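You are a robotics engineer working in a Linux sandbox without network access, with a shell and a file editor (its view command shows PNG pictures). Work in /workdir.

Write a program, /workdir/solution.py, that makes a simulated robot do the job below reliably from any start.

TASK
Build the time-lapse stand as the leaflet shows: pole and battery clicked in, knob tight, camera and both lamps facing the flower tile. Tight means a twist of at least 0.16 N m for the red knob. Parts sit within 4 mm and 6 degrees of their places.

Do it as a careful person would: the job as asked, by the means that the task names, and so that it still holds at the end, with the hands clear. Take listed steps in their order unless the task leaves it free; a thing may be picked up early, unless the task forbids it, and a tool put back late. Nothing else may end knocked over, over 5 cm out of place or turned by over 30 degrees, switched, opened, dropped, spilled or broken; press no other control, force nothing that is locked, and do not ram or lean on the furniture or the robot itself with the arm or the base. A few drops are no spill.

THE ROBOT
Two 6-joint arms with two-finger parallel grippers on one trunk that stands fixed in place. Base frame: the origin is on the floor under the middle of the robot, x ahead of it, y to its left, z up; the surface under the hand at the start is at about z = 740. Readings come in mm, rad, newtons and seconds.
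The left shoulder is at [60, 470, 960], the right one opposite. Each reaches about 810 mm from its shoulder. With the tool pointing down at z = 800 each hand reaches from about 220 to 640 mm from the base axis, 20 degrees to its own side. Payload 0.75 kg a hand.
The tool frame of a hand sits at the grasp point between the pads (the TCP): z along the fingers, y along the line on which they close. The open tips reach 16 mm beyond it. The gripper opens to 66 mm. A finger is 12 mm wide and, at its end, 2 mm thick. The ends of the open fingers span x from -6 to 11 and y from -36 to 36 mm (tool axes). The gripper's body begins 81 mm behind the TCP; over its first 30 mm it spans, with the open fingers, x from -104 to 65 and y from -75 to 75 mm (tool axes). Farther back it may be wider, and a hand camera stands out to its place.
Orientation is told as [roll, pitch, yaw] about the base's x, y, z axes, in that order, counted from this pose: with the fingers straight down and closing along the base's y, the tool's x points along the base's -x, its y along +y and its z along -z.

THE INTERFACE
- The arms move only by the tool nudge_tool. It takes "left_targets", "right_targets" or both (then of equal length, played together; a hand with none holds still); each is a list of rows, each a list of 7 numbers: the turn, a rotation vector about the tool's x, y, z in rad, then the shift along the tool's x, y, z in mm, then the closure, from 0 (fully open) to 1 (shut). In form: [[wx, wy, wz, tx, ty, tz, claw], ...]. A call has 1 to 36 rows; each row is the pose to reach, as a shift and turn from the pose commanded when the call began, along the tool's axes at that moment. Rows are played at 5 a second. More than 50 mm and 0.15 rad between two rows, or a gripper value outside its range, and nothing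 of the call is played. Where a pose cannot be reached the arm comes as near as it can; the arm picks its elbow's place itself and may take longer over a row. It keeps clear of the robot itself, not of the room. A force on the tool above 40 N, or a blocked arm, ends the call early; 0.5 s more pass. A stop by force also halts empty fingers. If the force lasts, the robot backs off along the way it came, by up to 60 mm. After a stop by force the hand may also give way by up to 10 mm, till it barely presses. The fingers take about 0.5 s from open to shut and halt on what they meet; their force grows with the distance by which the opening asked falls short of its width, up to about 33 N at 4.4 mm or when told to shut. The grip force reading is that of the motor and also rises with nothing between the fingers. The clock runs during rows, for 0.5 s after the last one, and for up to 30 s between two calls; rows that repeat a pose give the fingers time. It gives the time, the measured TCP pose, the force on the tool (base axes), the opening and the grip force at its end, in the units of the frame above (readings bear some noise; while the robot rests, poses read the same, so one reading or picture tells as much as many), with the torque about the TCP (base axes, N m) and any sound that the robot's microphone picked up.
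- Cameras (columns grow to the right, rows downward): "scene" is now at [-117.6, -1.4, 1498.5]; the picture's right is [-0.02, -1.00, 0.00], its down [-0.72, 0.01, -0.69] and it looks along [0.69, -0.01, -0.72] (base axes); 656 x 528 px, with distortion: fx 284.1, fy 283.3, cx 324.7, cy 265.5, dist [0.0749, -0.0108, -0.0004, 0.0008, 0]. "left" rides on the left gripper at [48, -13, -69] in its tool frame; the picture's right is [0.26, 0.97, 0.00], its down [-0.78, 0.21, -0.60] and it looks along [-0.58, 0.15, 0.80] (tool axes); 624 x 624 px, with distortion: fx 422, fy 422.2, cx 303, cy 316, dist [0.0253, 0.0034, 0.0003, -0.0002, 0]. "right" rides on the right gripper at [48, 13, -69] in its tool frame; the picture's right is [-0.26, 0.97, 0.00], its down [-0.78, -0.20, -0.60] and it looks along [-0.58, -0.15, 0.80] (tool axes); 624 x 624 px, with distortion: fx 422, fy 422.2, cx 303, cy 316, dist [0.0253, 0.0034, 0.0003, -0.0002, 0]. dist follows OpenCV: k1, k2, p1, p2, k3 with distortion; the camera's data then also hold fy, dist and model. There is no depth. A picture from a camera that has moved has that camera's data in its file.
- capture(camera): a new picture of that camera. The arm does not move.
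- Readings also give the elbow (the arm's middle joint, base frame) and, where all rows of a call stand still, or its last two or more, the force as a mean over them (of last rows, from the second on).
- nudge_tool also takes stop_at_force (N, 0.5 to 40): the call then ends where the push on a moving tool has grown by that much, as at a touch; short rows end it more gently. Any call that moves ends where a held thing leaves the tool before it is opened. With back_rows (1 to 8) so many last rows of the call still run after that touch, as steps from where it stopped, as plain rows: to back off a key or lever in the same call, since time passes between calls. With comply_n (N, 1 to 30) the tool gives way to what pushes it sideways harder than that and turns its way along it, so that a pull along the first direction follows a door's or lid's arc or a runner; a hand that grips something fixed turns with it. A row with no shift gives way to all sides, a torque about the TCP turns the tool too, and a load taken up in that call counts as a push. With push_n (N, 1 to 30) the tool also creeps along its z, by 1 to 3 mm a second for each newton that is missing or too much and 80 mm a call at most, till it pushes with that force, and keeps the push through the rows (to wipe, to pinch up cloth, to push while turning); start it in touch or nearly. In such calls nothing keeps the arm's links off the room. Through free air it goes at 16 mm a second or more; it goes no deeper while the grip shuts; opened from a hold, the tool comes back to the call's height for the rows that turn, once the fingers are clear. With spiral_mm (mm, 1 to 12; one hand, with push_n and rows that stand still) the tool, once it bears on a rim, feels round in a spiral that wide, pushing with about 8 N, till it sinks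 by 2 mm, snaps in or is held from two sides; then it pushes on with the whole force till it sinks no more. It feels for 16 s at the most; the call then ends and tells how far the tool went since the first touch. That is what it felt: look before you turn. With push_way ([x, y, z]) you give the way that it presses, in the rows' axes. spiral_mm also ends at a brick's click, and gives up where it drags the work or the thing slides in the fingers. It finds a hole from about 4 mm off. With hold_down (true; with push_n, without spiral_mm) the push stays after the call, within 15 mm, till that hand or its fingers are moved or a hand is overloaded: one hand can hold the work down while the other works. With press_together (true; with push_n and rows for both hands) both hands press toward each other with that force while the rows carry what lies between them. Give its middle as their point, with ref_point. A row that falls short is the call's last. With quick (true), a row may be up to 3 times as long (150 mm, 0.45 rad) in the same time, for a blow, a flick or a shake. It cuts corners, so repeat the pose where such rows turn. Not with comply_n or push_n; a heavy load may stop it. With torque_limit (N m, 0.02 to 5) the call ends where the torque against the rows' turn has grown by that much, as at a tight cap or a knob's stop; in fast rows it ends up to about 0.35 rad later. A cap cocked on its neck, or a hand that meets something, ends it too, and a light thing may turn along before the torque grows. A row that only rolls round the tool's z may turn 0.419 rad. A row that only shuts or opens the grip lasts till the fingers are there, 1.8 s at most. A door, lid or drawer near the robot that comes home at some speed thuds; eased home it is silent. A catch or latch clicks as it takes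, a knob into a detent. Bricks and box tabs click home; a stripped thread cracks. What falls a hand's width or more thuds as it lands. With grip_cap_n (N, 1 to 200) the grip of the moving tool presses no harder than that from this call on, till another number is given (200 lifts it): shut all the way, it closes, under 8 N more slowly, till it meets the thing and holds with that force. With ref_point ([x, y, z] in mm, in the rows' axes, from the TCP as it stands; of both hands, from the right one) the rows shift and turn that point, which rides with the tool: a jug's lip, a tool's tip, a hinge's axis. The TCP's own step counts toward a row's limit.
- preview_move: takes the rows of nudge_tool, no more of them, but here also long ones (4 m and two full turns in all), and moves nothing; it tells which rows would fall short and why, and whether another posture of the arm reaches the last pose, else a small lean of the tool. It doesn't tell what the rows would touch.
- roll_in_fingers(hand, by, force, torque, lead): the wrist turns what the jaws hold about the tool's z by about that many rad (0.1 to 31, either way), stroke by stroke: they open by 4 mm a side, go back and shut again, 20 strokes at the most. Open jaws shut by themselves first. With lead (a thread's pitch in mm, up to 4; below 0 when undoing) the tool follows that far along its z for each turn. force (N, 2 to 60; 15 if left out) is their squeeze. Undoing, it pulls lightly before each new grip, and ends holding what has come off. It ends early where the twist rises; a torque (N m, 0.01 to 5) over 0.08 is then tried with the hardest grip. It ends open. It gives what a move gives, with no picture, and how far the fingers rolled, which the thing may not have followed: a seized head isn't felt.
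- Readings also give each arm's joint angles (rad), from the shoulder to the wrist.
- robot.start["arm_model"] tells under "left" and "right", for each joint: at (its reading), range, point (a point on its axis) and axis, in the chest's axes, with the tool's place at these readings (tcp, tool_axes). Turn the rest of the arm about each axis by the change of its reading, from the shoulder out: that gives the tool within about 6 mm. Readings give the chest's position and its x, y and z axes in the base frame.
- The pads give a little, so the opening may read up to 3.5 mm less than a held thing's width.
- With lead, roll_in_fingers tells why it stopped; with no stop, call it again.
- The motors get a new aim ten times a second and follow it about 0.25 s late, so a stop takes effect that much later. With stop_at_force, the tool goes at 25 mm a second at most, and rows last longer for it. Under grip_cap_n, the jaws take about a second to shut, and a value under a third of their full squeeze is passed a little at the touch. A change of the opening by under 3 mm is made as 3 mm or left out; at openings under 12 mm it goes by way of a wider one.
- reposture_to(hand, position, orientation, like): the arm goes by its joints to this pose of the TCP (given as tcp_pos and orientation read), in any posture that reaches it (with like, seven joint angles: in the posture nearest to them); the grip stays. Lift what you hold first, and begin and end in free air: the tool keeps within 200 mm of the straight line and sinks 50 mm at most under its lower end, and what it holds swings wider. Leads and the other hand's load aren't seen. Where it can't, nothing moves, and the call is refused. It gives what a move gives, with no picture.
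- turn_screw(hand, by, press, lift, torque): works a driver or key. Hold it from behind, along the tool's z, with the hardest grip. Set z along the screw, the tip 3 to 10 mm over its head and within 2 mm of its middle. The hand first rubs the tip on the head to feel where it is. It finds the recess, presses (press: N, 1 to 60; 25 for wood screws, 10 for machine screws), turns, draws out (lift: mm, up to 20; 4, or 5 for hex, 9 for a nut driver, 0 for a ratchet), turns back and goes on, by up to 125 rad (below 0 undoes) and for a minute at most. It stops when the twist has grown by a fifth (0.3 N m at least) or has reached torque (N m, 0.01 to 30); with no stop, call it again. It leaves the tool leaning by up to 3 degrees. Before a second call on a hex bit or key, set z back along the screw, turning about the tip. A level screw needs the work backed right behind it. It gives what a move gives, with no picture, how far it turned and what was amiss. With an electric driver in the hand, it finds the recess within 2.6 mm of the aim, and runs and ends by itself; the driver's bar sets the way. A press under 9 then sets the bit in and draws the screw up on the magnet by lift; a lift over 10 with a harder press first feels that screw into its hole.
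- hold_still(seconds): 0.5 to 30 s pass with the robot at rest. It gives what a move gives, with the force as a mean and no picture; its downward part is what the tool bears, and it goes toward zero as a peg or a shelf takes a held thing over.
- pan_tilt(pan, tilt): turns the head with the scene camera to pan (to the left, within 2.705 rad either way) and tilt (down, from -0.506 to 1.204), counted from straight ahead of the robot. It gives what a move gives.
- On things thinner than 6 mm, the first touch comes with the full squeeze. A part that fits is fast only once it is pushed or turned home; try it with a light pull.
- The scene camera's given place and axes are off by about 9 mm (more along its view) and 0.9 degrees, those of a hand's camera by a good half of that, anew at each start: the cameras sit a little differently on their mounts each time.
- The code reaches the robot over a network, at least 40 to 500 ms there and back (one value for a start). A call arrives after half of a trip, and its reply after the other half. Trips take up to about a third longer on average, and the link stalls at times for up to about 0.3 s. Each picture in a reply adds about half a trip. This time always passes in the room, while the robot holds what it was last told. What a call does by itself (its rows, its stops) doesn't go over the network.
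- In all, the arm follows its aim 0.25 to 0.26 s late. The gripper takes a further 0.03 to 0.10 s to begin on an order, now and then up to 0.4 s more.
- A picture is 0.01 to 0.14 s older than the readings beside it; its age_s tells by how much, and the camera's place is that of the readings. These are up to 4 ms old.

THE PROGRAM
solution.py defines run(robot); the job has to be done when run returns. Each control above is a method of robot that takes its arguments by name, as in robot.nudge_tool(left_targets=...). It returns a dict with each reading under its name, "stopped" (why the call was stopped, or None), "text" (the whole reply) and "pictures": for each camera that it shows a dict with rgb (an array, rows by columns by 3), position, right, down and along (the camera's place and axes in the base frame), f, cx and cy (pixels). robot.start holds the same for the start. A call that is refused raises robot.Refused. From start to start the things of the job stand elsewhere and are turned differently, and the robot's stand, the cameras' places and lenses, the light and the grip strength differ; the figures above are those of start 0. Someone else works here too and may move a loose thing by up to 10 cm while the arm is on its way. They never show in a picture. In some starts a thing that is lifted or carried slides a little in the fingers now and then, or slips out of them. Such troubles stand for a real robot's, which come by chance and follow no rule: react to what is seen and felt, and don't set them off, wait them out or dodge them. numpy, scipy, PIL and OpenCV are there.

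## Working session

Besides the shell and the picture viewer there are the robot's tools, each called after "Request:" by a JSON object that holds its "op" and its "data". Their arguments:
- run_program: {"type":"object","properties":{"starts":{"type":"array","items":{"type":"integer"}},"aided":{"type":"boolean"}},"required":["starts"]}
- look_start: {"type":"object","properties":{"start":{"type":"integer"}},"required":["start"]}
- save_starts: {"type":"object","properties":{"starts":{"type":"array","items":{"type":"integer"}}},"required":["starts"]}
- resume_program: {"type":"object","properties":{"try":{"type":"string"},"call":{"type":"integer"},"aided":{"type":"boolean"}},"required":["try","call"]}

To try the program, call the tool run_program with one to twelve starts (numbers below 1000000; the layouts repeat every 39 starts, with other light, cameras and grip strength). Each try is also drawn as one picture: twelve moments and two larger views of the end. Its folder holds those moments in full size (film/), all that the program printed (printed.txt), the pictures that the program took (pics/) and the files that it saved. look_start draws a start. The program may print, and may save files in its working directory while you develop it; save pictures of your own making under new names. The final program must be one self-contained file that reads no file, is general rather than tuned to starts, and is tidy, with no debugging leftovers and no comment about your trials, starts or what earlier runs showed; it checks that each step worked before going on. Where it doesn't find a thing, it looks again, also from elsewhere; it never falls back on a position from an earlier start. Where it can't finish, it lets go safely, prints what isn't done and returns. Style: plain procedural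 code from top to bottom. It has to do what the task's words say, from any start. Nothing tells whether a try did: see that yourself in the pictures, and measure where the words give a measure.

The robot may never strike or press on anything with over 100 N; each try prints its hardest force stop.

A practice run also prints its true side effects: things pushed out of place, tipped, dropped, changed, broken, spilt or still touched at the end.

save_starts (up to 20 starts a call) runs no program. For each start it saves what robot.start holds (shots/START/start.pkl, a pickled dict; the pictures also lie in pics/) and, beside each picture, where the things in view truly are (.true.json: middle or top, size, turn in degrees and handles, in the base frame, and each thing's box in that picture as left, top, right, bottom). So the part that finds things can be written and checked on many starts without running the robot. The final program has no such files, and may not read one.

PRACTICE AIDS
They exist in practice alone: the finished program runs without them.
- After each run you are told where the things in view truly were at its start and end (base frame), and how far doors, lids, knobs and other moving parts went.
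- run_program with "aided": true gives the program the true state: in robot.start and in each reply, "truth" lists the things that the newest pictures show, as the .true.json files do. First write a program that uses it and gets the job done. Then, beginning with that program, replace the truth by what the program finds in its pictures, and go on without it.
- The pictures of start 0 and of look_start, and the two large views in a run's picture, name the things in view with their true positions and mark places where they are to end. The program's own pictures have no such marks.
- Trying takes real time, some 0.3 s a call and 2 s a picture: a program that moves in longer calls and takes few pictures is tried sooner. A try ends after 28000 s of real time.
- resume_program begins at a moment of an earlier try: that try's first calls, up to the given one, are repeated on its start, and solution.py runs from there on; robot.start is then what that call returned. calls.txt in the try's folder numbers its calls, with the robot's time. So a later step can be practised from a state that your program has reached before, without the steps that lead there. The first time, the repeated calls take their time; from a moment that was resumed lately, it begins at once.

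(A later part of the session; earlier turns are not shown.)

View /tmp/m0.png

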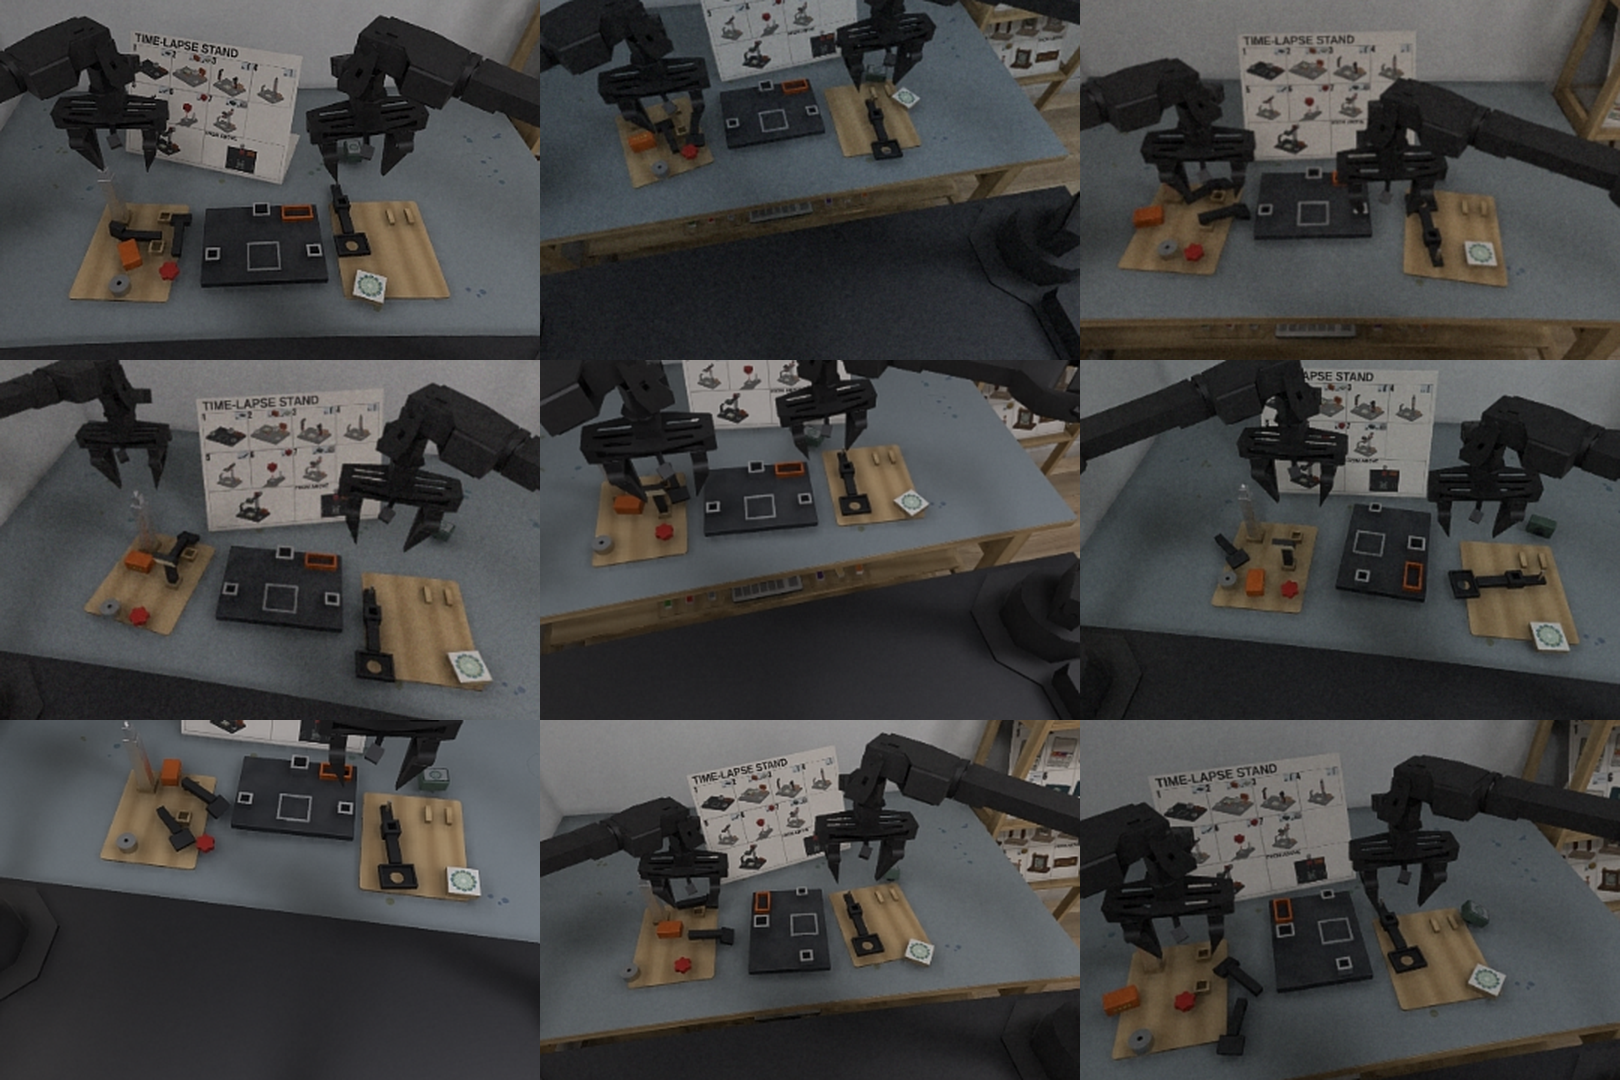

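View /tmp/m1.png

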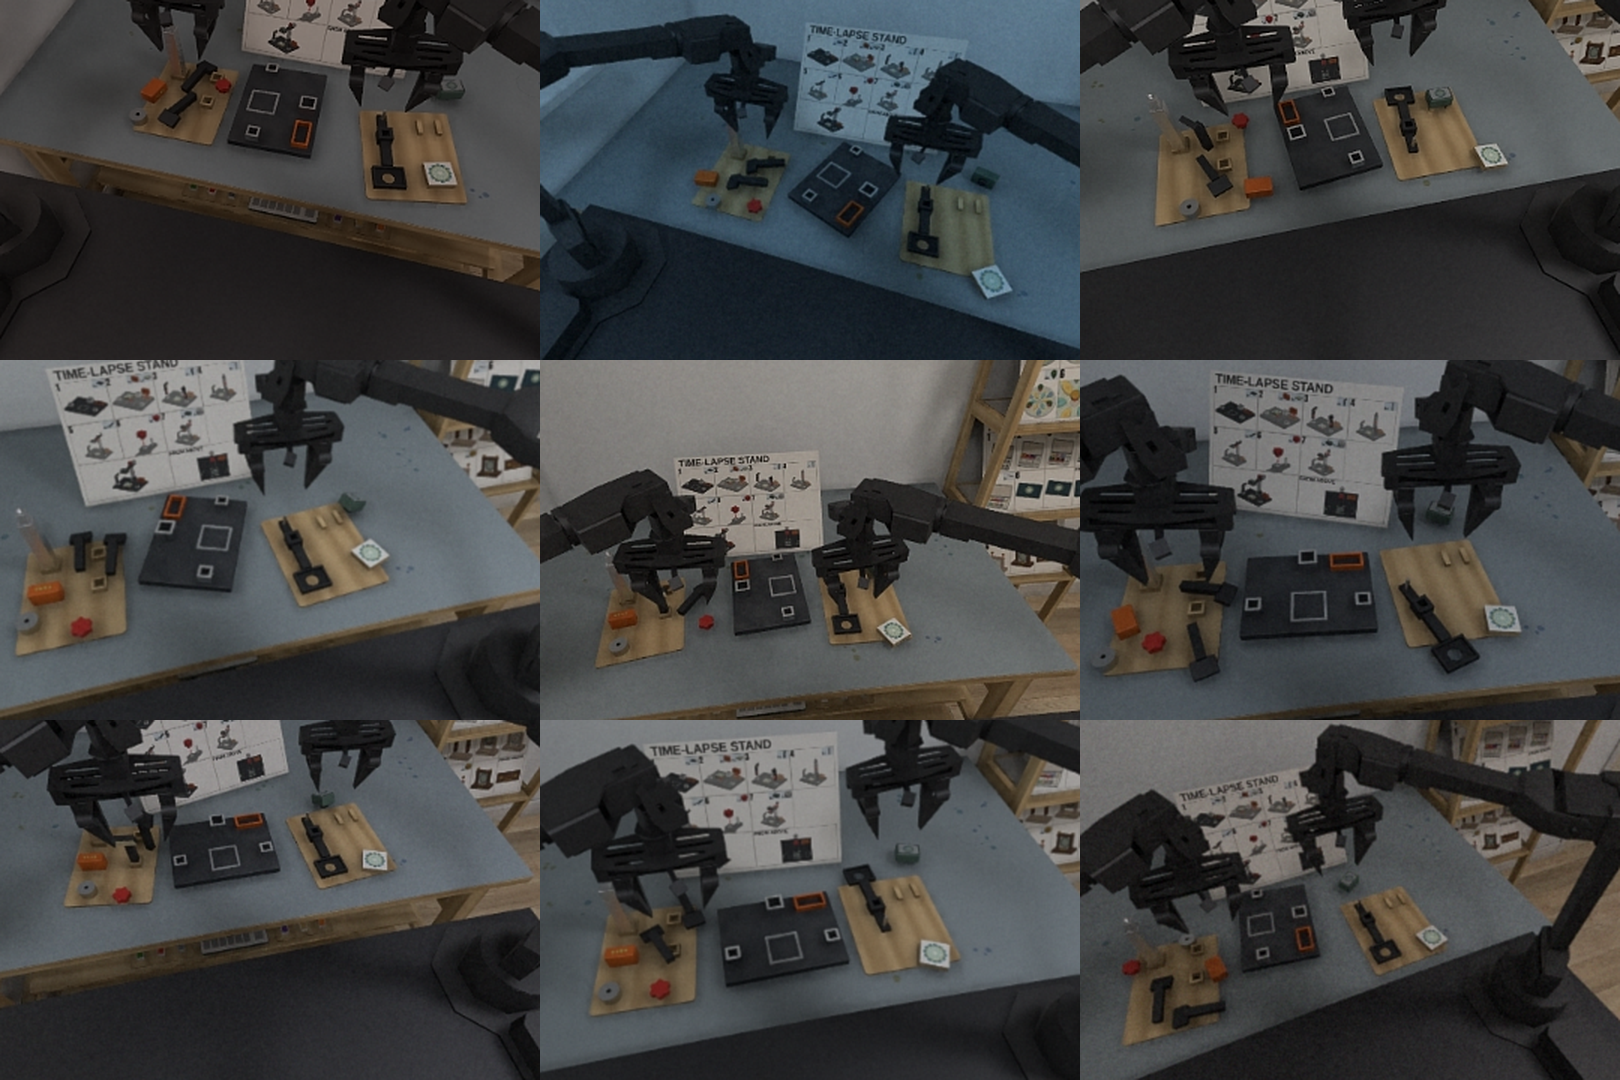

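```bash
cd /workdir; cat > /tmp/tab.py <<'E'
import pickle, json, numpy as np
names=['stand base','flower tile','camera boom','counterweight','little camera','little lamp','orange battery','square pole','red knob','camera stand leaflet']
A={}
for s in range(39):
    th={}
    for c in ['scene','left','right']:
        t=json.load(open(f'shots/{s}/pics/000_{c}.true.json'))
        for x in t['things']:
            th[(x['name'],tuple(x['centre']))]=x
    A[s]=list(th.values())
for n in names:
    print('==',n)
    print('; '.join(f"{s}:"+'|'.join("%d,%d,%d y%d t%d"%(*x['centre'],x['yaw'],x['tilt']) for x in A[s] if x['name']==n) for s in A))
print(set(x['name'] for s in A for x in A[s]))
E
python3 /tmp/tab.py
```

```text
== stand base
0:415,-11,763 y-89 t0; 1:563,-59,763 y-88 t0; 2:569,42,763 y-88 t0; 3:445,58,763 y-87 t0; 4:502,-65,763 y-95 t0; 5:473,-13,763 y176 t0; 6:492,27,763 y-90 t0; 7:453,-27,763 y-4 t0; 8:541,-85,763 y0 t0; 9:528,129,763 y-179 t0; 10:464,85,763 y158 t0; 11:443,-82,763 y7 t0; 12:526,-55,763 y-20 t0; 13:592,24,763 y4 t0; 14:475,-12,763 y-93 t0; 15:523,-55,763 y-90 t0; 16:411,-62,763 y-88 t0; 17:481,-67,763 y172 t0; 18:457,56,763 y-94 t0; 19:408,10,763 y-88 t0; 20:503,37,763 y-90 t0; 21:423,45,763 y-90 t0; 22:485,-90,763 y173 t0; 23:444,34,763 y-91 t0; 24:430,-19,763 y-92 t0; 25:522,-59,763 y-84 t0; 26:482,59,763 y-2 t0; 27:473,-55,763 y-90 t0; 28:459,46,763 y-92 t0; 29:535,-23,763 y179 t0; 30:458,95,763 y-90 t0; 31:510,-7,763 y-89 t0; 32:506,2,763 y-90 t0; 33:459,-60,763 y94 t0; 34:561,-72,763 y-9 t0; 35:556,-13,763 y175 t0; 36:483,-37,763 y-175 t0; 37:492,-45,763 y-172 t0; 38:473,95,763 y-90 t0
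== flower tile
0:305,-213,754 y-110 t0; 1:539,-420,753 y-53 t8; 2:428,-299,754 y-94 t0; 3:319,-292,754 y-75 t0; 4:406,-400,754 y25 t0; 5:288,-328,754 y95 t0; 6:321,-300,754 y180 t0; 7:338,-326,754 y59 t0; 8:363,-391,754 y-42 t0; 9:419,-234,754 y-76 t0; 10:298,-261,753 y124 t8; 11:300,-422,753 y-86 t10; 12:395,-404,754 y-68 t0; 13:420,-273,754 y-64 t0; 14:367,-359,754 y-100 t0; 15:404,-402,754 y-110 t0; 16:302,-360,754 y66 t0; 17:286,-424,754 y-167 t0; 18:299,-311,754 y162 t0; 19:286,-360,754 y-8 t0; 20:339,-290,754 y21 t0; 21:289,-241,754 y95 t0; 22:392,-412,754 y-29 t0; 23:289,-295,754 y-88 t0; 24:305,-335,754 y98 t0; 25:331,-424,752 y112 t10; 26:331,-227,753 y154 t8; 27:328,-408,753 y-37 t7; 28:344,-307,754 y93 t0; 29:355,-346,754 y-175 t0; 30:292,-202,754 y-23 t0; 31:327,-332,753 y-148 t7; 32:391,-348,754 y-140 t0; 33:289,-413,754 y165 t0; 34:451,-376,754 y-4 t0; 35:385,-347,754 y63 t9; 36:301,-373,753 y-10 t11; 37:342,-418,752 y-88 t9; 38:377,-257,754 y-86 t0
== camera boom
0:479,-193,765 y-86 t0; 1:460,-323,765 y-92 t0; 2:501,-206,765 y94 t0; 3:368,-128,765 y-88 t0; 4:505,-282,765 y-95 t0; 5:408,-253,765 y-170 t0; 6:393,-174,765 y-82 t0; 7:450,-206,765 y-85 t0; 8:518,-250,765 y-84 t0; 9:463,-122,765 y-80 t0; 10:420,-119,765 y-87 t0; 11:448,-276,765 y85 t0; 12:438,-261,765 y-85 t0; 13:531,-168,765 y-91 t0; 14:380,-232,765 y-70 t0; 15:486,-291,765 y-84 t0; 16:477,-279,765 y95 t0; 17:368,-298,765 y-89 t0; 18:363,-169,765 y91 t0; 19:406,-225,765 y103 t0; 20:420,-156,765 y-91 t0; 21:406,-169,765 y-93 t0; 22:470,-281,765 y-83 t0; 23:411,-163,765 y-90 t0; 24:394,-229,765 y-91 t0; 25:461,-263,765 y-90 t0; 26:398,-111,765 y-97 t7; 27:379,-242,765 y99 t0; 28:429,-183,765 y-81 t0; 29:378,-211,765 y-99 t0; 30:427,-84,765 y92 t0; 31:461,-213,765 y-90 t0; 32:421,-201,765 y79 t0;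 33:393,-285,765 y70 t0; 34:513,-256,765 y-93 t0; 35:521,-181,765 y-92 t0; 36:388,-227,765 y-98 t0; 37:485,-269,765 y-93 t0; 38:541,-107,765 y-105 t0
== counterweight
0:321,266,756 y87 t0; 1:425,220,756 y-66 t0; 2:436,327,756 y166 t0; 3:327,385,756 y-144 t0; 4:432,273,756 y50 t0; 5:343,320,756 y-65 t0; 6:323,345,756 y-90 t0; 7:371,340,756 y-174 t0; 8:356,246,756 y140 t0; 9:419,438,756 y-27 t0; 10:307,390,756 y17 t0; 11:306,222,756 y121 t0; 12:393,274,756 y92 t0; 13:457,370,756 y-83 t0; 14:371,343,756 y155 t0; 15:456,257,756 y-98 t0; 16:336,272,756 y77 t0; 17:507,153,756 y-67 t0; 18:308,210,756 y-121 t0; 19:340,310,756 y-81 t0; 20:350,368,756 y-168 t0; 21:328,391,756 y-3 t0; 22:447,80,750 y32 t0; 23:311,388,756 y17 t0; 24:322,321,756 y-98 t0; 25:406,290,756 y156 t0; 26:361,354,756 y54 t0; 27:382,235,756 y-93 t0; 28:379,374,756 y137 t0; 29:402,259,756 y169 t0; 30:335,404,756 y179 t0; 31:406,273,756 y-173 t0; 32:468,297,756 y93 t0; 33:527,130,756 y-16 t0; 34:618,287,756 y100 t0; 35:422,247,756 y75 t0; 36:314,323,756 y-23 t0; 37:394,271,756 y45 t0; 38:365,432,756 y71 t0
== little camera
0:682,-246,758 y0 t0; 1:639,-369,758 y70 t0; 2:667,-244,758 y77 t0; 3:663,-281,758 y62 t0; 4:666,-228,758 y50 t0; 5:566,-363,760 y69 t90; 6:563,-254,758 y-85 t0; 7:599,-334,761 y-15 t30; 8:531,-434,761 y-109 t30; 9:664,-249,758 y-74 t0; 10:582,-250,760 y-110 t90; 11:478,-365,765 y-90 t0; 12:543,-419,761 y114 t30; 13:628,-296,765 y102 t3; 14:657,-321,758 y-122 t0; 15:628,-344,761 y17 t30; 16:588,-404,758 y-105 t0; 17:545,-302,758 y-54 t0; 18:522,-295,765 y116 t2; 19:550,-347,758 y175 t0; 20:529,-288,765 y-42 t2; 21:581,-113,758 y147 t0; 22:587,-361,765 y-166 t2; 23:589,-223,758 y56 t0; 24:562,-222,758 y-110 t0; 25:616,-324,758 y106 t0; 26:600,-250,758 y111 t0; 27:536,-409,765 y71 t2; 28:547,-286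,765 y45 t3; 29:695,-253,758 y156 t0; 30:617,-181,758 y22 t0; 31:567,-329,765 y1 t2; 32:642,-195,758 y-129 t0; 33:669,-344,758 y-25 t0; 34:574,-362,765 y-93 t0; 35:619,-356,764 y-146 t0; 36:578,-354,758 y118 t0; 37:609,-410,761 y-175 t30; 38:533,-217,765 y125 t4
== little lamp
0:439,257,764 y67 t81|440,167,755 y89 t82; 1:525,202,755 y107 t82|533,138,755 y-91 t82; 2:601,283,756 y38 t84|525,232,760 y25 t96; 3:510,299,752 y77 t86|408,286,800 y-99 t0; 4:575,123,762 y-76 t90|494,149,800 y-92 t0; 5:428,344,752 y-43 t79|396,200,800 y-90 t0; 6:457,217,760 y-28 t95|374,265,755 y-48 t82; 7:447,162,760 y-1 t95|565,205,755 y2 t83; 8:357,88,749 y-103 t82|463,80,752 y133 t79; 9:576,348,755 y70 t82|465,356,755 y-110 t82; 10:458,309,762 y-160 t90|387,330,762 y-171 t91; 11:460,190,800 y-136 t0|382,178,755 y-64 t82; 12:527,122,755 y82 t82|552,188,752 y90 t86; 13:585,218,752 y56 t86|542,285,800 y-83 t0; 14:502,183,753 y-19 t86|370,187,752 y-72 t86; 15:569,113,800 y50 t0|515,153,800 y-98 t0; 16:519,128,752 y-72 t79|428,185,762 y117 t90; 17:369,222,755 y82 t82|304,146,754 y175 t81; 18:442,267,755 y156 t82|299,393,752 y45 t79; 19:492,247,754 y117 t85|323,250,753 y-89 t85; 20:526,250,800 y-90 t0|420,225,753 y-168 t79; 21:476,297,755 y75 t82|388,207,752 y-109 t79; 22:514,200,755 y-66 t82|446,150,800 y-90 t0; 23:510,276,752 y61 t86|422,195,754 y-88 t83; 24:443,258,755 y80 t82|385,182,755 y87 t82; 25:358,102,749 y-124 t82|462,175,800 y-92 t0; 26:520,284,755 y117 t82|424,193,753 y-87 t83; 27:547,113,761 y87 t90|442,166,755 y116 t82; 28:561,244,753 y-2 t84|446,250,800 y-90 t0; 29:464,132,749 y-90 t82|408,99,758 y-160 t81; 30:500,345,800 y-90 t0|420,344,800 y-90 t0; 31:551,234,762 y142 t91|446,200,800 y-90 t0; 32:623,217,760 y123 t95|509,239,755 y99 t82; 33:414,230,755 y-29 t82|362,114,755 y63 t85;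 34:606,150,761 y137 t93|457,108,755 y73 t85; 35:576,200,800 y-90 t0|591,339,760 y-156 t95; 36:463,246,755 y-60 t82|340,181,754 y-15 t85; 37:499,290,755 y106 t84|458,141,800 y-84 t0; 38:550,258,751 y115 t82|556,327,752 y88 t86
== orange battery
0:389,260,759 y-155 t90; 1:509,261,764 y-76 t0; 2:521,390,759 y103 t90; 3:452,371,759 y-99 t90; 4:530,222,759 y77 t90; 5:344,260,759 y9 t90; 6:515,301,759 y4 t90; 7:482,266,759 y86 t90; 8:448,292,759 y-76 t90; 9:503,433,759 y-16 t90; 10:369,439,759 y100 t90; 11:328,82,756 y90 t90; 12:448,245,764 y-90 t0; 13:531,380,764 y-83 t0; 14:444,323,759 y-157 t90; 15:530,247,764 y-98 t0; 16:412,256,764 y-92 t0; 17:396,98,759 y-167 t90; 18:375,323,759 y-78 t90; 19:398,295,764 y-90 t0; 20:472,394,759 y-27 t90; 21:418,348,759 y-75 t90; 22:448,245,764 y-90 t0; 23:413,349,759 y24 t90; 24:396,311,764 y-98 t0; 25:486,295,759 y109 t90; 26:435,360,759 y145 t90; 27:401,283,759 y-178 t90; 28:468,367,759 y112 t90; 29:431,342,759 y-116 t90; 30:440,417,759 y-169 t90; 31:465,341,759 y-129 t90; 32:608,345,759 y173 t90; 33:495,289,759 y11 t90; 34:418,244,759 y-110 t90; 35:492,341,759 y160 t90; 36:301,263,759 y169 t90; 37:451,235,764 y-84 t0; 38:462,373,759 y-3 t90
== square pole
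0:490,299,833 y-95 t0; 1:586,280,833 y-76 t0; 2:587,352,833 y-95 t0; 3:504,367,833 y-99 t0; 4:578,242,833 y-92 t0; 5:478,295,833 y-90 t0; 6:478,345,833 y-90 t0; 7:528,295,833 y-90 t0; 8:528,245,833 y-90 t0; 9:578,395,833 y-90 t0; 10:482,399,833 y-90 t0; 11:478,245,833 y-90 t0; 12:528,245,833 y-90 t0; 13:611,390,833 y-83 t0; 14:536,294,833 y-91 t0; 15:609,236,833 y-98 t0; 16:492,253,833 y-92 t0; 17:478,229,833 y-96 t0; 18:478,345,833 y-90 t0; 19:478,295,833 y-90 t0; 20:528,345,833 y-90 t0; 21:480,349,833 y-93 t0; 22:528,245,833 y-90 t0; 23:478,345,833 y-90 t0; 24:475,301,833 y-98 t0; 25:546,268,833 y-92 t0; 26:528,345,833 y-90 t0; 27:537,228,833 y-93 t0; 28:528,345,833 y-90 t0; 29:528,295,833 y-90 t0; 30:501,440,833 y-90 t0; 31:528,295,833 y-90 t0; 32:578,295,833 y-90 t0; 33:489,245,833 y-91 t0; 34:577,241,833 y-94 t0; 35:578,295,833 y-90 t0; 36:474,295,833 y-86 t0; 37:530,243,833 y-84 t0; 38:538,397,833 y-94 t0
== red knob
0:345,175,758 y26 t0; 1:458,151,758 y-76 t0; 2:424,272,758 y-95 t0; 3:315,320,758 y-7 t0; 4:435,148,758 y-65 t0; 5:331,183,758 y78 t0; 6:343,192,752 y-112 t0; 7:369,223,758 y-113 t0; 8:418,177,758 y115 t0; 9:554,275,758 y55 t0; 10:321,283,758 y94 t0; 11:515,106,758 y96 t0; 12:356,179,758 y-58 t0; 13:500,178,752 y66 t0; 14:389,264,758 y-74 t0; 15:420,182,758 y92 t0; 16:322,180,758 y179 t0; 17:472,278,758 y-1 t0; 18:322,292,758 y97 t0; 19:345,198,758 y166 t0; 20:373,250,758 y-90 t0; 21:300,218,758 y-109 t0; 22:391,88,754 y-119 t53; 23:323,250,758 y-90 t0; 24:346,251,758 y-7 t0; 25:398,197,758 y-15 t0; 26:371,288,758 y-148 t0; 27:379,183,758 y-3 t0; 28:388,301,758 y18 t0; 29:392,193,758 y-156 t0; 30:362,340,758 y-77 t0; 31:392,160,758 y104 t0; 32:551,181,758 y-88 t0; 33:312,268,758 y-44 t0; 34:416,156,758 y-94 t0; 35:426,179,758 y-149 t0; 36:517,134,757 y16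 t90; 37:395,141,758 y-83 t0; 38:388,283,758 y-78 t0
== camera stand leaflet
0:746,109,873 y-108 t0; 1:; 2:; 3:733,78,873 y-74 t0; 4:; 5:; 6:743,100,873 y-91 t0; 7:786,-23,873 y-75 t0; 8:; 9:; 10:741,82,873 y-87 t0; 11:696,-13,873 y-89 t0; 12:; 13:; 14:; 15:; 16:; 17:; 18:729,-67,873 y-89 t0; 19:; 20:; 21:; 22:; 23:702,51,873 y-92 t0; 24:; 25:; 26:; 27:769,-156,873 y-93 t0; 28:; 29:; 30:703,178,873 y-84 t0; 31:; 32:; 33:726,52,873 y-83 t0; 34:; 35:; 36:; 37:; 38:782,120,873 y-84 t0
{'stand base', 'little camera', 'flower tile', 'red knob', 'orange battery', 'square pole', 'pole and lamp board', 'counterweight', 'camera stand leaflet', 'boom and camera board', 'camera boom', 'little lamp'}
```

Request:
{"op": "look_start", "data": {"start": 5}}

```text
time: 0.0
left_tcp_pos: [327.1, 132.9, 1051.9]
left_orientation: [0.012, 0.012, -0.002]
left_wrist_force: [-0.2, 0.1, 0.5]
left_moment: [0.02, 0.01, 0.01]
left_width: 66.0
left_gripper_force: 0.0
left_joint angles: [0.899, 0.257, 0.0, 1.258, 0.002, 1.642, 0.897]
left_elbow: [143.0, 364.9, 1235.0]
right_tcp_pos: [325.2, -135.6, 1007.3]
right_orientation: [-0.01, 0.011, 0.005]
right_wrist_force: [0.5, 0.7, 0.6]
right_moment: [-0.02, -0.02, 0.02]
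right_width: 66.0
right_gripper_force: 0.1
right_joint angles: [0.899, 0.246, 0.0, 1.422, 0.002, 1.487, 0.894]
right_elbow: [141.0, -367.2, 1236.0]
chest position: [0.2, -0.1, 960.0]
chest axes: [[1.0, 0.0, 0.0], [0.0, 1.0, 0.0], [0.0, 0.0, 1.0]]
head pan, tilt: [0.106, 0.852]
pictures: runs/003_start5/pics/000_scene.png, runs/003_start5/pics/000_right.png, runs/003_start5/pics/000_left.png
```

View /workdir/runs/003_start5/pics/000_left.png

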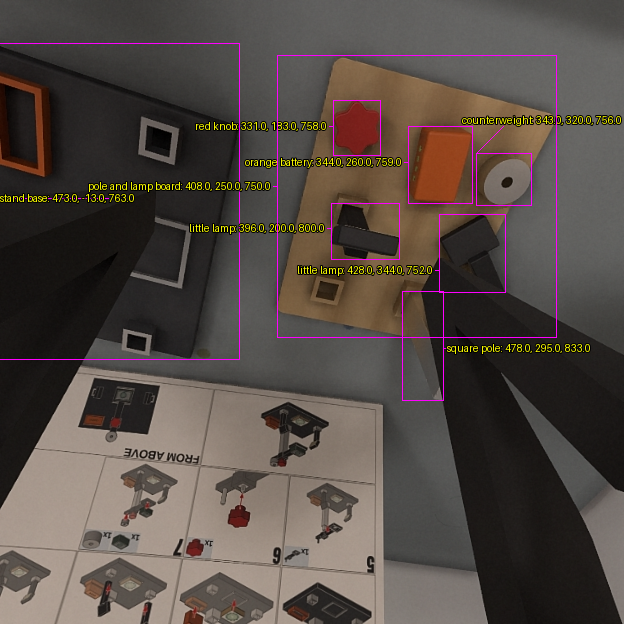

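View /workdir/runs/003_start5/pics/000_right.png

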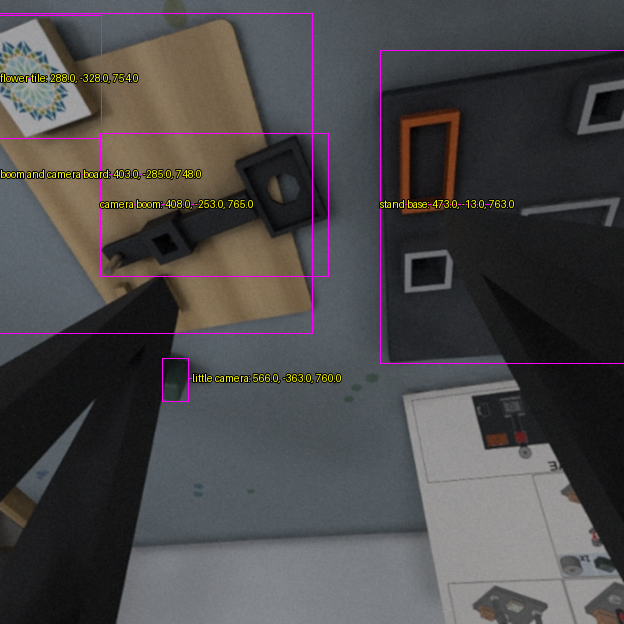

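```bash
mkdir -p /workdir/dev; cd /workdir; cat > solution.py <<'E'
import os, sys, pickle, time
import numpy as np
from scipy.spatial.transform import Rotation as Rot
R0=np.diag([-1.,1,-1])
def pose(r,h):
    return Rot.from_euler('xyz',r[h+'_orientation']).as_matrix()@R0, np.array(r[h+'_tcp_pos'],float)
def run(robot):
    print(os.getcwd(), os.cpu_count(), sys.version, os.path.exists('/workdir/dev'))
    print([m for m in dir(robot) if not m.startswith('_')])
    r=robot.start
    cmd={h:pose(r,h) for h in ('left','right')}
    def move(h,R,p,claw=0):
        Rc,pc=cmd[h]
        w=Rot.from_matrix(Rc.T@R).as_rotvec(); t=Rc.T@(np.array(p)-pc)
        n=int(max(np.linalg.norm(w)/0.13,np.linalg.norm(t)/40))+1
        rows=[list(w*k/n)+list(t*k/n)+[claw] for k in range(1,n+1)]
        r=robot.nudge_tool(**{h+'_targets':rows})
        cmd[h]=(R,np.array(p,float))
        Rm,pm=pose(r,h)
        print(h,'cmd',np.round(p),'err',np.round(pm-p,1),np.round(np.degrees(Rot.from_matrix(Rm@R.T).as_rotvec()),2),r['stopped'],list(r.get('pictures',{})))
        return r
    def E(r,p,y): return Rot.from_euler('xyz',[r,p,y],degrees=True).as_matrix()@R0
    r=move('right',E(0,0,0),[300,-300,1080])
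    print(r['text'])
    print({k:v for k,v in r.items() if k not in('text','pictures')})
    r=robot.capture(camera='scene'); print(r['text'])
    yaw=-18
    n=np.array([np.cos(np.radians(yaw)),np.sin(np.radians(yaw)),0]); l=np.array([-n[1],n[0],0])
    c=np.array([746,109,873.])
    for d,s,z in [(300,0,110),(150,120,120),(150,30,120),(150,-60,120),(150,-150,120),(150,-150,50),(150,-60,50),(150,30,50),(150,120,50),(180,80,-20),(180,-90,-20)]:
        r=move('left',E(0,-35,yaw-10),c-n*d+l*s+[0,0,z],0)
        r=robot.capture(camera='left')
    print(r['text'])
E
```

```text
(no output)
```

Request:
{"op": "run_program", "data": {"starts": [0], "aided": true}}

```text
start 0: the program ran to its end; ended at 24 s after 24 calls; force stops 0; side effects: none; picture: runs/004_start0/film.png
truly, at the start (base frame, mm): stand base middle [415.0, -11.0, 763.0], turned -89.0 degrees; flower tile middle [305.0, -213.0, 754.0], turned -110.0 degrees; camera boom middle [479.0, -193.0, 765.0], turned -86.0 degrees; counterweight middle [321.0, 266.0, 756.0], turned 87.0 degrees; little camera middle [682.0, -246.0, 758.0], turned 0.0 degrees; little lamp middle [439.0, 257.0, 764.0], turned 67.0 degrees; little lamp middle [440.0, 167.0, 755.0], turned 89.0 degrees; orange battery middle [389.0, 260.0, 759.0], turned -155.0 degrees; square pole middle [490.0, 299.0, 833.0], turned -95.0 degrees; red knob middle [345.0, 175.0, 758.0], turned 26.0 degrees; pole and lamp board middle [416.0, 259.0, 750.0], turned -94.0 degrees; boom and camera board middle [408.0, -265.0, 748.0], turned -90.0 degrees; camera stand leaflet middle [746.0, 109.0, 873.0], turned -108.0 degrees
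truly, at the end (base frame, mm): stand base middle [415.0, -11.0, 763.0], turned -89.0 degrees; flower tile middle [305.0, -213.0, 754.0], turned -110.0 degrees; camera boom middle [479.0, -193.0, 765.0], turned -86.0 degrees; counterweight middle [321.0, 266.0, 756.0], turned 87.0 degrees; little camera middle [682.0, -246.0, 758.0], turned 0.0 degrees; little lamp middle [439.0, 257.0, 764.0], turned 67.0 degrees; little lamp middle [440.0, 167.0, 755.0], turned 89.0 degrees; orange battery middle [389.0, 260.0, 759.0], turned -155.0 degrees; square pole middle [490.0, 299.0, 833.0], turned -95.0 degrees; red knob middle [345.0, 175.0, 758.0], turned 26.0 degrees; camera stand leaflet middle [746.0, 109.0, 873.0], turned -108.0 degrees; pole and lamp board middle [416.0, 259.0, 750.0], turned -94.0 degrees; boom and camera board middle [408.0, -265.0, 748.0], turned -90.0 degrees
, 56.0, 16.0], 'yaw': -110.0, 'tilt': 0, 'foot_top_z': [746.0, 762.0]}, {'name': 'camera boom', 'centre': [479.0, -193.0, 765.0], 'size': [67.0, 196.0, 38.0], 'yaw': -86.0, 'tilt': 0, 'foot_top_z': [746.0, 784.0]}, {'name': 'counterweight', 'centre': [321.0, 266.0, 756.0], 'size': [38.0, 38.0, 20.0], 'yaw': 87.0, 'tilt': 0, 'foot_top_z': [746.0, 766.0]}, {'name': 'little camera', 'centre': [682.0, -246.0, 758.0], 'size': [56.0, 40.0, 37.0], 'yaw': 0.0, 'tilt': 0, 'foot_top_z': [740.0, 777.0]}, {'name': 'little lamp', 'centre': [439.0, 257.0, 764.0], 'size': [44.0, 31.0, 108.0], 'yaw': 67.0, 'tilt': 81, 'foot_top_z': [733.0, 796.0]}, {'name': 'little lamp', 'centre': [440.0, 167.0, 755.0], 'size': [44.0, 31.0, 108.0], 'yaw': 89.0, 'tilt': 82, 'foot_top_z': [732.0, 778.0]}, {'name': 'orange battery', 'centre': [389.0, 260.0, 759.0], 'size': [56.0, 26.0, 36.0], 'yaw': -155.0, 'tilt': 90, 'foot_top_z':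 [746.0, 772.0]}, {'name': 'square pole', 'centre': [490.0, 299.0, 833.0], 'size': [26.0, 26.0, 174.0], 'yaw': -95.0, 'tilt': 0, 'foot_top_z': [746.0, 920.0]}, {'name': 'red knob', 'centre': [345.0, 175.0, 758.0], 'size': [39.0, 34.0, 25.0], 'yaw': 26.0, 'tilt': 0, 'foot_top_z': [746.0, 771.0]}, {'name': 'pole and lamp board', 'centre': [416.0, 259.0, 750.0], 'size': [190.0, 240.0, 20.0], 'yaw': -94.0, 'tilt': 0, 'foot_top_z': [740.0, 760.0]}, {'name': 'boom and camera board', 'centre': [408.0, -265.0, 748.0], 'size': [200.0, 240.0, 17.0], 'yaw': -90.0, 'tilt': 0, 'foot_top_z': [740.0, 757.0]}, {'name': 'camera stand leaflet', 'centre': [746.0, 109.0, 873.0], 'size': [420.0, 193.0, 265.0], 'yaw': -108.0, 'tilt': 0, 'foot_top_z': [740.0, 1005.0]}]}
taken
left cmd [461. 202. 983.] err [ 0.9  0.5 -5.8] [0.51 0.76 0.45] None []
left cmd [640. 269. 993.] err [-3.2  0.3  1.4] [0.01 0.31 0.29] None []
left cmd [613. 184. 993.] err [-4.3 -3.   1.6] [-0.08  0.36 -0.35] None []
left cmd [585.  98. 993.] err [-2.4 -2.6  1.6] [ 0.01  0.31 -0.46] None []
left cmd [557.  13. 993.] err [ 0.8 -0.9  3.2] [ 0.46  0.46 -0.46] None []
left cmd [557.  13. 923.] err [  1.2   0.1 -15.6] [ 1.34  1.29 -0.03] None []
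left cmd [585.  98. 923.] err [  2.1   1.1 -15.8] [1.18 1.31 0.27] None []
left cmd [613. 184. 923.] err [  1.3   2.3 -15.8] [0.85 1.61 0.21] None []
left cmd [640. 269. 923.] err [  0.4   1.9 -15.6] [0.37 1.61 0.15] None []
left cmd [600. 241. 853.] err [ 0.6 -0.9 -4.6] [-0.   0.9 -0.2] None []
left cmd [547.  79. 853.] err [-0.8 -4.   1.6] [ 0.02  0.24 -0.37] None []
taken
```

```bash
cd /workdir/runs/004_start0; ls . pics film; head -c 2500 printed.txt; echo; cat calls.txt | head -8 | cut -c1-300
```

```text
.:
calls.txt
film
film.png
pics
printed.txt
solution.py

film:
00_0s.png
01_0s.png
02_2s.png
03_2s.png
04_8s.png
05_8s.png
06_14s.png
07_14s.png
08_20s.png
09_20s.png
10_24s.png
11_24s.png

pics:
000_left.json
000_left.png
000_right.json
000_right.png
000_scene.json
000_scene.png
002_scene.json
002_scene.png
004_left.json
004_left.png
006_left.json
006_left.png
009_left.json
009_left.png
011_left.json
011_left.png
013_left.json
013_left.png
016_left.json
016_left.png
018_left.json
018_left.png
020_left.json
020_left.png
023_left.json
023_left.png
025_left.json
025_left.png
027_left.json
027_left.png
/workdir/runs/004_start0 2 3.13.15 (main, Aug  5 2026, 12:25:43) [GCC 15.3.0] True
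['Refused', 'start']
right cmd [ 300 -300 1080] err [ 2.8  2.6 -1. ] [0.   0.17 0.  ] None []
time: 1.5
left_tcp_pos: [367.7, 198.8, 1042.8]
left_orientation: [0.012, 0.009, -0.003]
left_wrist_force: [-0.3, -0.1, -0.4]
left_moment: [-0.1, 0.02, -0.02]
left_width: 65.9
left_gripper_force: 0.1
left_joint angles: [0.724, 0.183, 0.0, 1.393, -0.002, 1.581, 0.719]
left_elbow: [145.0, 395.1, 1243.9]
right_tcp_pos: [302.8, -297.4, 1079.0]
right_orientation: [0.0, 0.003, 0.0]
right_wrist_force: [4.9, 4.6, 3.9]
right_moment: [-0.03, 0.2, 0.03]
right_width: 65.9
right_gripper_force: 0.1
right_joint angles: [0.616, -0.199, 0.0, 1.728, 0.003, 1.618, 0.616]
right_elbow: [59.0, -471.0, 1265.8]
right joints allow a turn about the tool's z of: [2.443, -3.665]
chest position: [-0.2, 0.1, 960.1]
chest axes: [[1.0, 0.0, 0.0], [0.0, 1.0, 0.0], [0.0, 0.0, 1.0]]
head pan, tilt: [-0.016, 0.803]
{'stopped': None, 'time': 1.5, 'left_tcp_pos': [367.7, 198.8, 1042.8], 'left_orientation': [0.012, 0.009, -0.003], 'left_wrist_force': [-0.3, -0.1, -0.4], 'left_moment': [-0.1, 0.02, -0.02], 'left_width': 65.9, 'left_gripper_force': 0.1, 'left_joint angles': [0.724, 0.183, 0.0, 1.393, -0.002, 1.581, 0.719], 'left_elbow': [145.0, 395.1, 1243.9], 'right_tcp_pos': [302.8, -297.4, 1079.0], 'right_orientation': [0.0, 0.003, 0.0], 'right_wrist_force': [4.9, 4.6, 3.9], 'right_moment': [-0.03, 0.2, 0.03], 'right_width': 65.9, 'right_gripper_force': 0.1, 'right_joint angles': [0.616, -0.199, 0.0, 1.728, 0.003, 1.618, 0.616], 'right_elbow': [59.0, -471.0, 1265.8], "right joints allow a turn about the tool's z of": [2.443, -3.665], 'chest position': [-0.2, 0.1, 960.1], 'chest axes': [[1.0, 0.0, 0.0], [0.0, 1.0, 0.0], [0.0, 0.0, 1.0]], 'head pan, tilt': [-0.016, 0.803], 'truth': [{'name': 'stand base', 'centre': [415.0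, -11.0, 763.0], 'size': [250.0, 190.0, 46.0], 'yaw': -89.0, 'tilt': 0, 'foot_top_z': [740.0, 786.0]}, {'name': 'flower tile', 'centre': [305.0, -213.0, 754.0], 'size': [56.0, 56.0, 16.0], 'yaw': -110.0, 'tilt': 0, 'foot_top_z': [746.0, 762.0]}, {'name': 'camera boom', 'centre': [479.0, -193.0, 765.0], 'size': [67.0, 196.0, 38.0], 'yaw': -86.0, 'tilt': 0, 'foot_top_z': [746.0, 784.0]}, {'name': 'counterweight', 'centre': [321.0, 266.0, 756.0], 'size': [38.0, 38.0, 20.0], 'yaw': 87.0, 'tilt': 0, 'foot_top_z': [746.0, 766.0]}, {'name': 'little camera', 'centre': [682.0, -246.0, 758.0], 'size': [56.0, 40.0, 3
1 1.5 s nudge_tool
2 1.8 s capture
3 4.2 s nudge_tool
4 4.5 s capture
5 6.5 s nudge_tool
6 6.8 s capture
7 8.3 s nudge_tool
8 8.6 s capture
```

```bash
cd /workdir; cat > dev/mont.py <<'E'
import sys
import numpy as np
from PIL import Image
# usage: mont.py out cols scale rot180 files...
out=sys.argv[1]; cols=int(sys.argv[2]); sc=float(sys.argv[3]); rot=int(sys.argv[4]); gam=1.0
fs=sys.argv[5:]
if fs[0].startswith('g='): gam=float(fs[0][2:]); fs=fs[1:]
ims=[]
for f in fs:
    im=Image.open(f).convert('RGB')
    if rot: im=im.rotate(180)
    im=im.resize((int(im.width*sc),int(im.height*sc)),Image.LANCZOS)
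    if gam!=1: im=Image.fromarray((255*(np.array(im)/255.)**gam).astype(np.uint8))
    ims.append(im)
w=max(i.width for i in ims); h=max(i.height for i in ims)
rows=(len(ims)+cols-1)//cols
M=Image.new('RGB',(w*cols,h*rows))
for k,im in enumerate(ims): M.paste(im,((k%cols)*w,(k//cols)*h))
M.save(out)
E
cd runs/004_start0/pics; python3 /workdir/dev/mont.py /tmp/a.png 2 1.2 1 g=0.8 006_left.png 011_left.png 020_left.png 016_left.png
```

```text
(no output)
```

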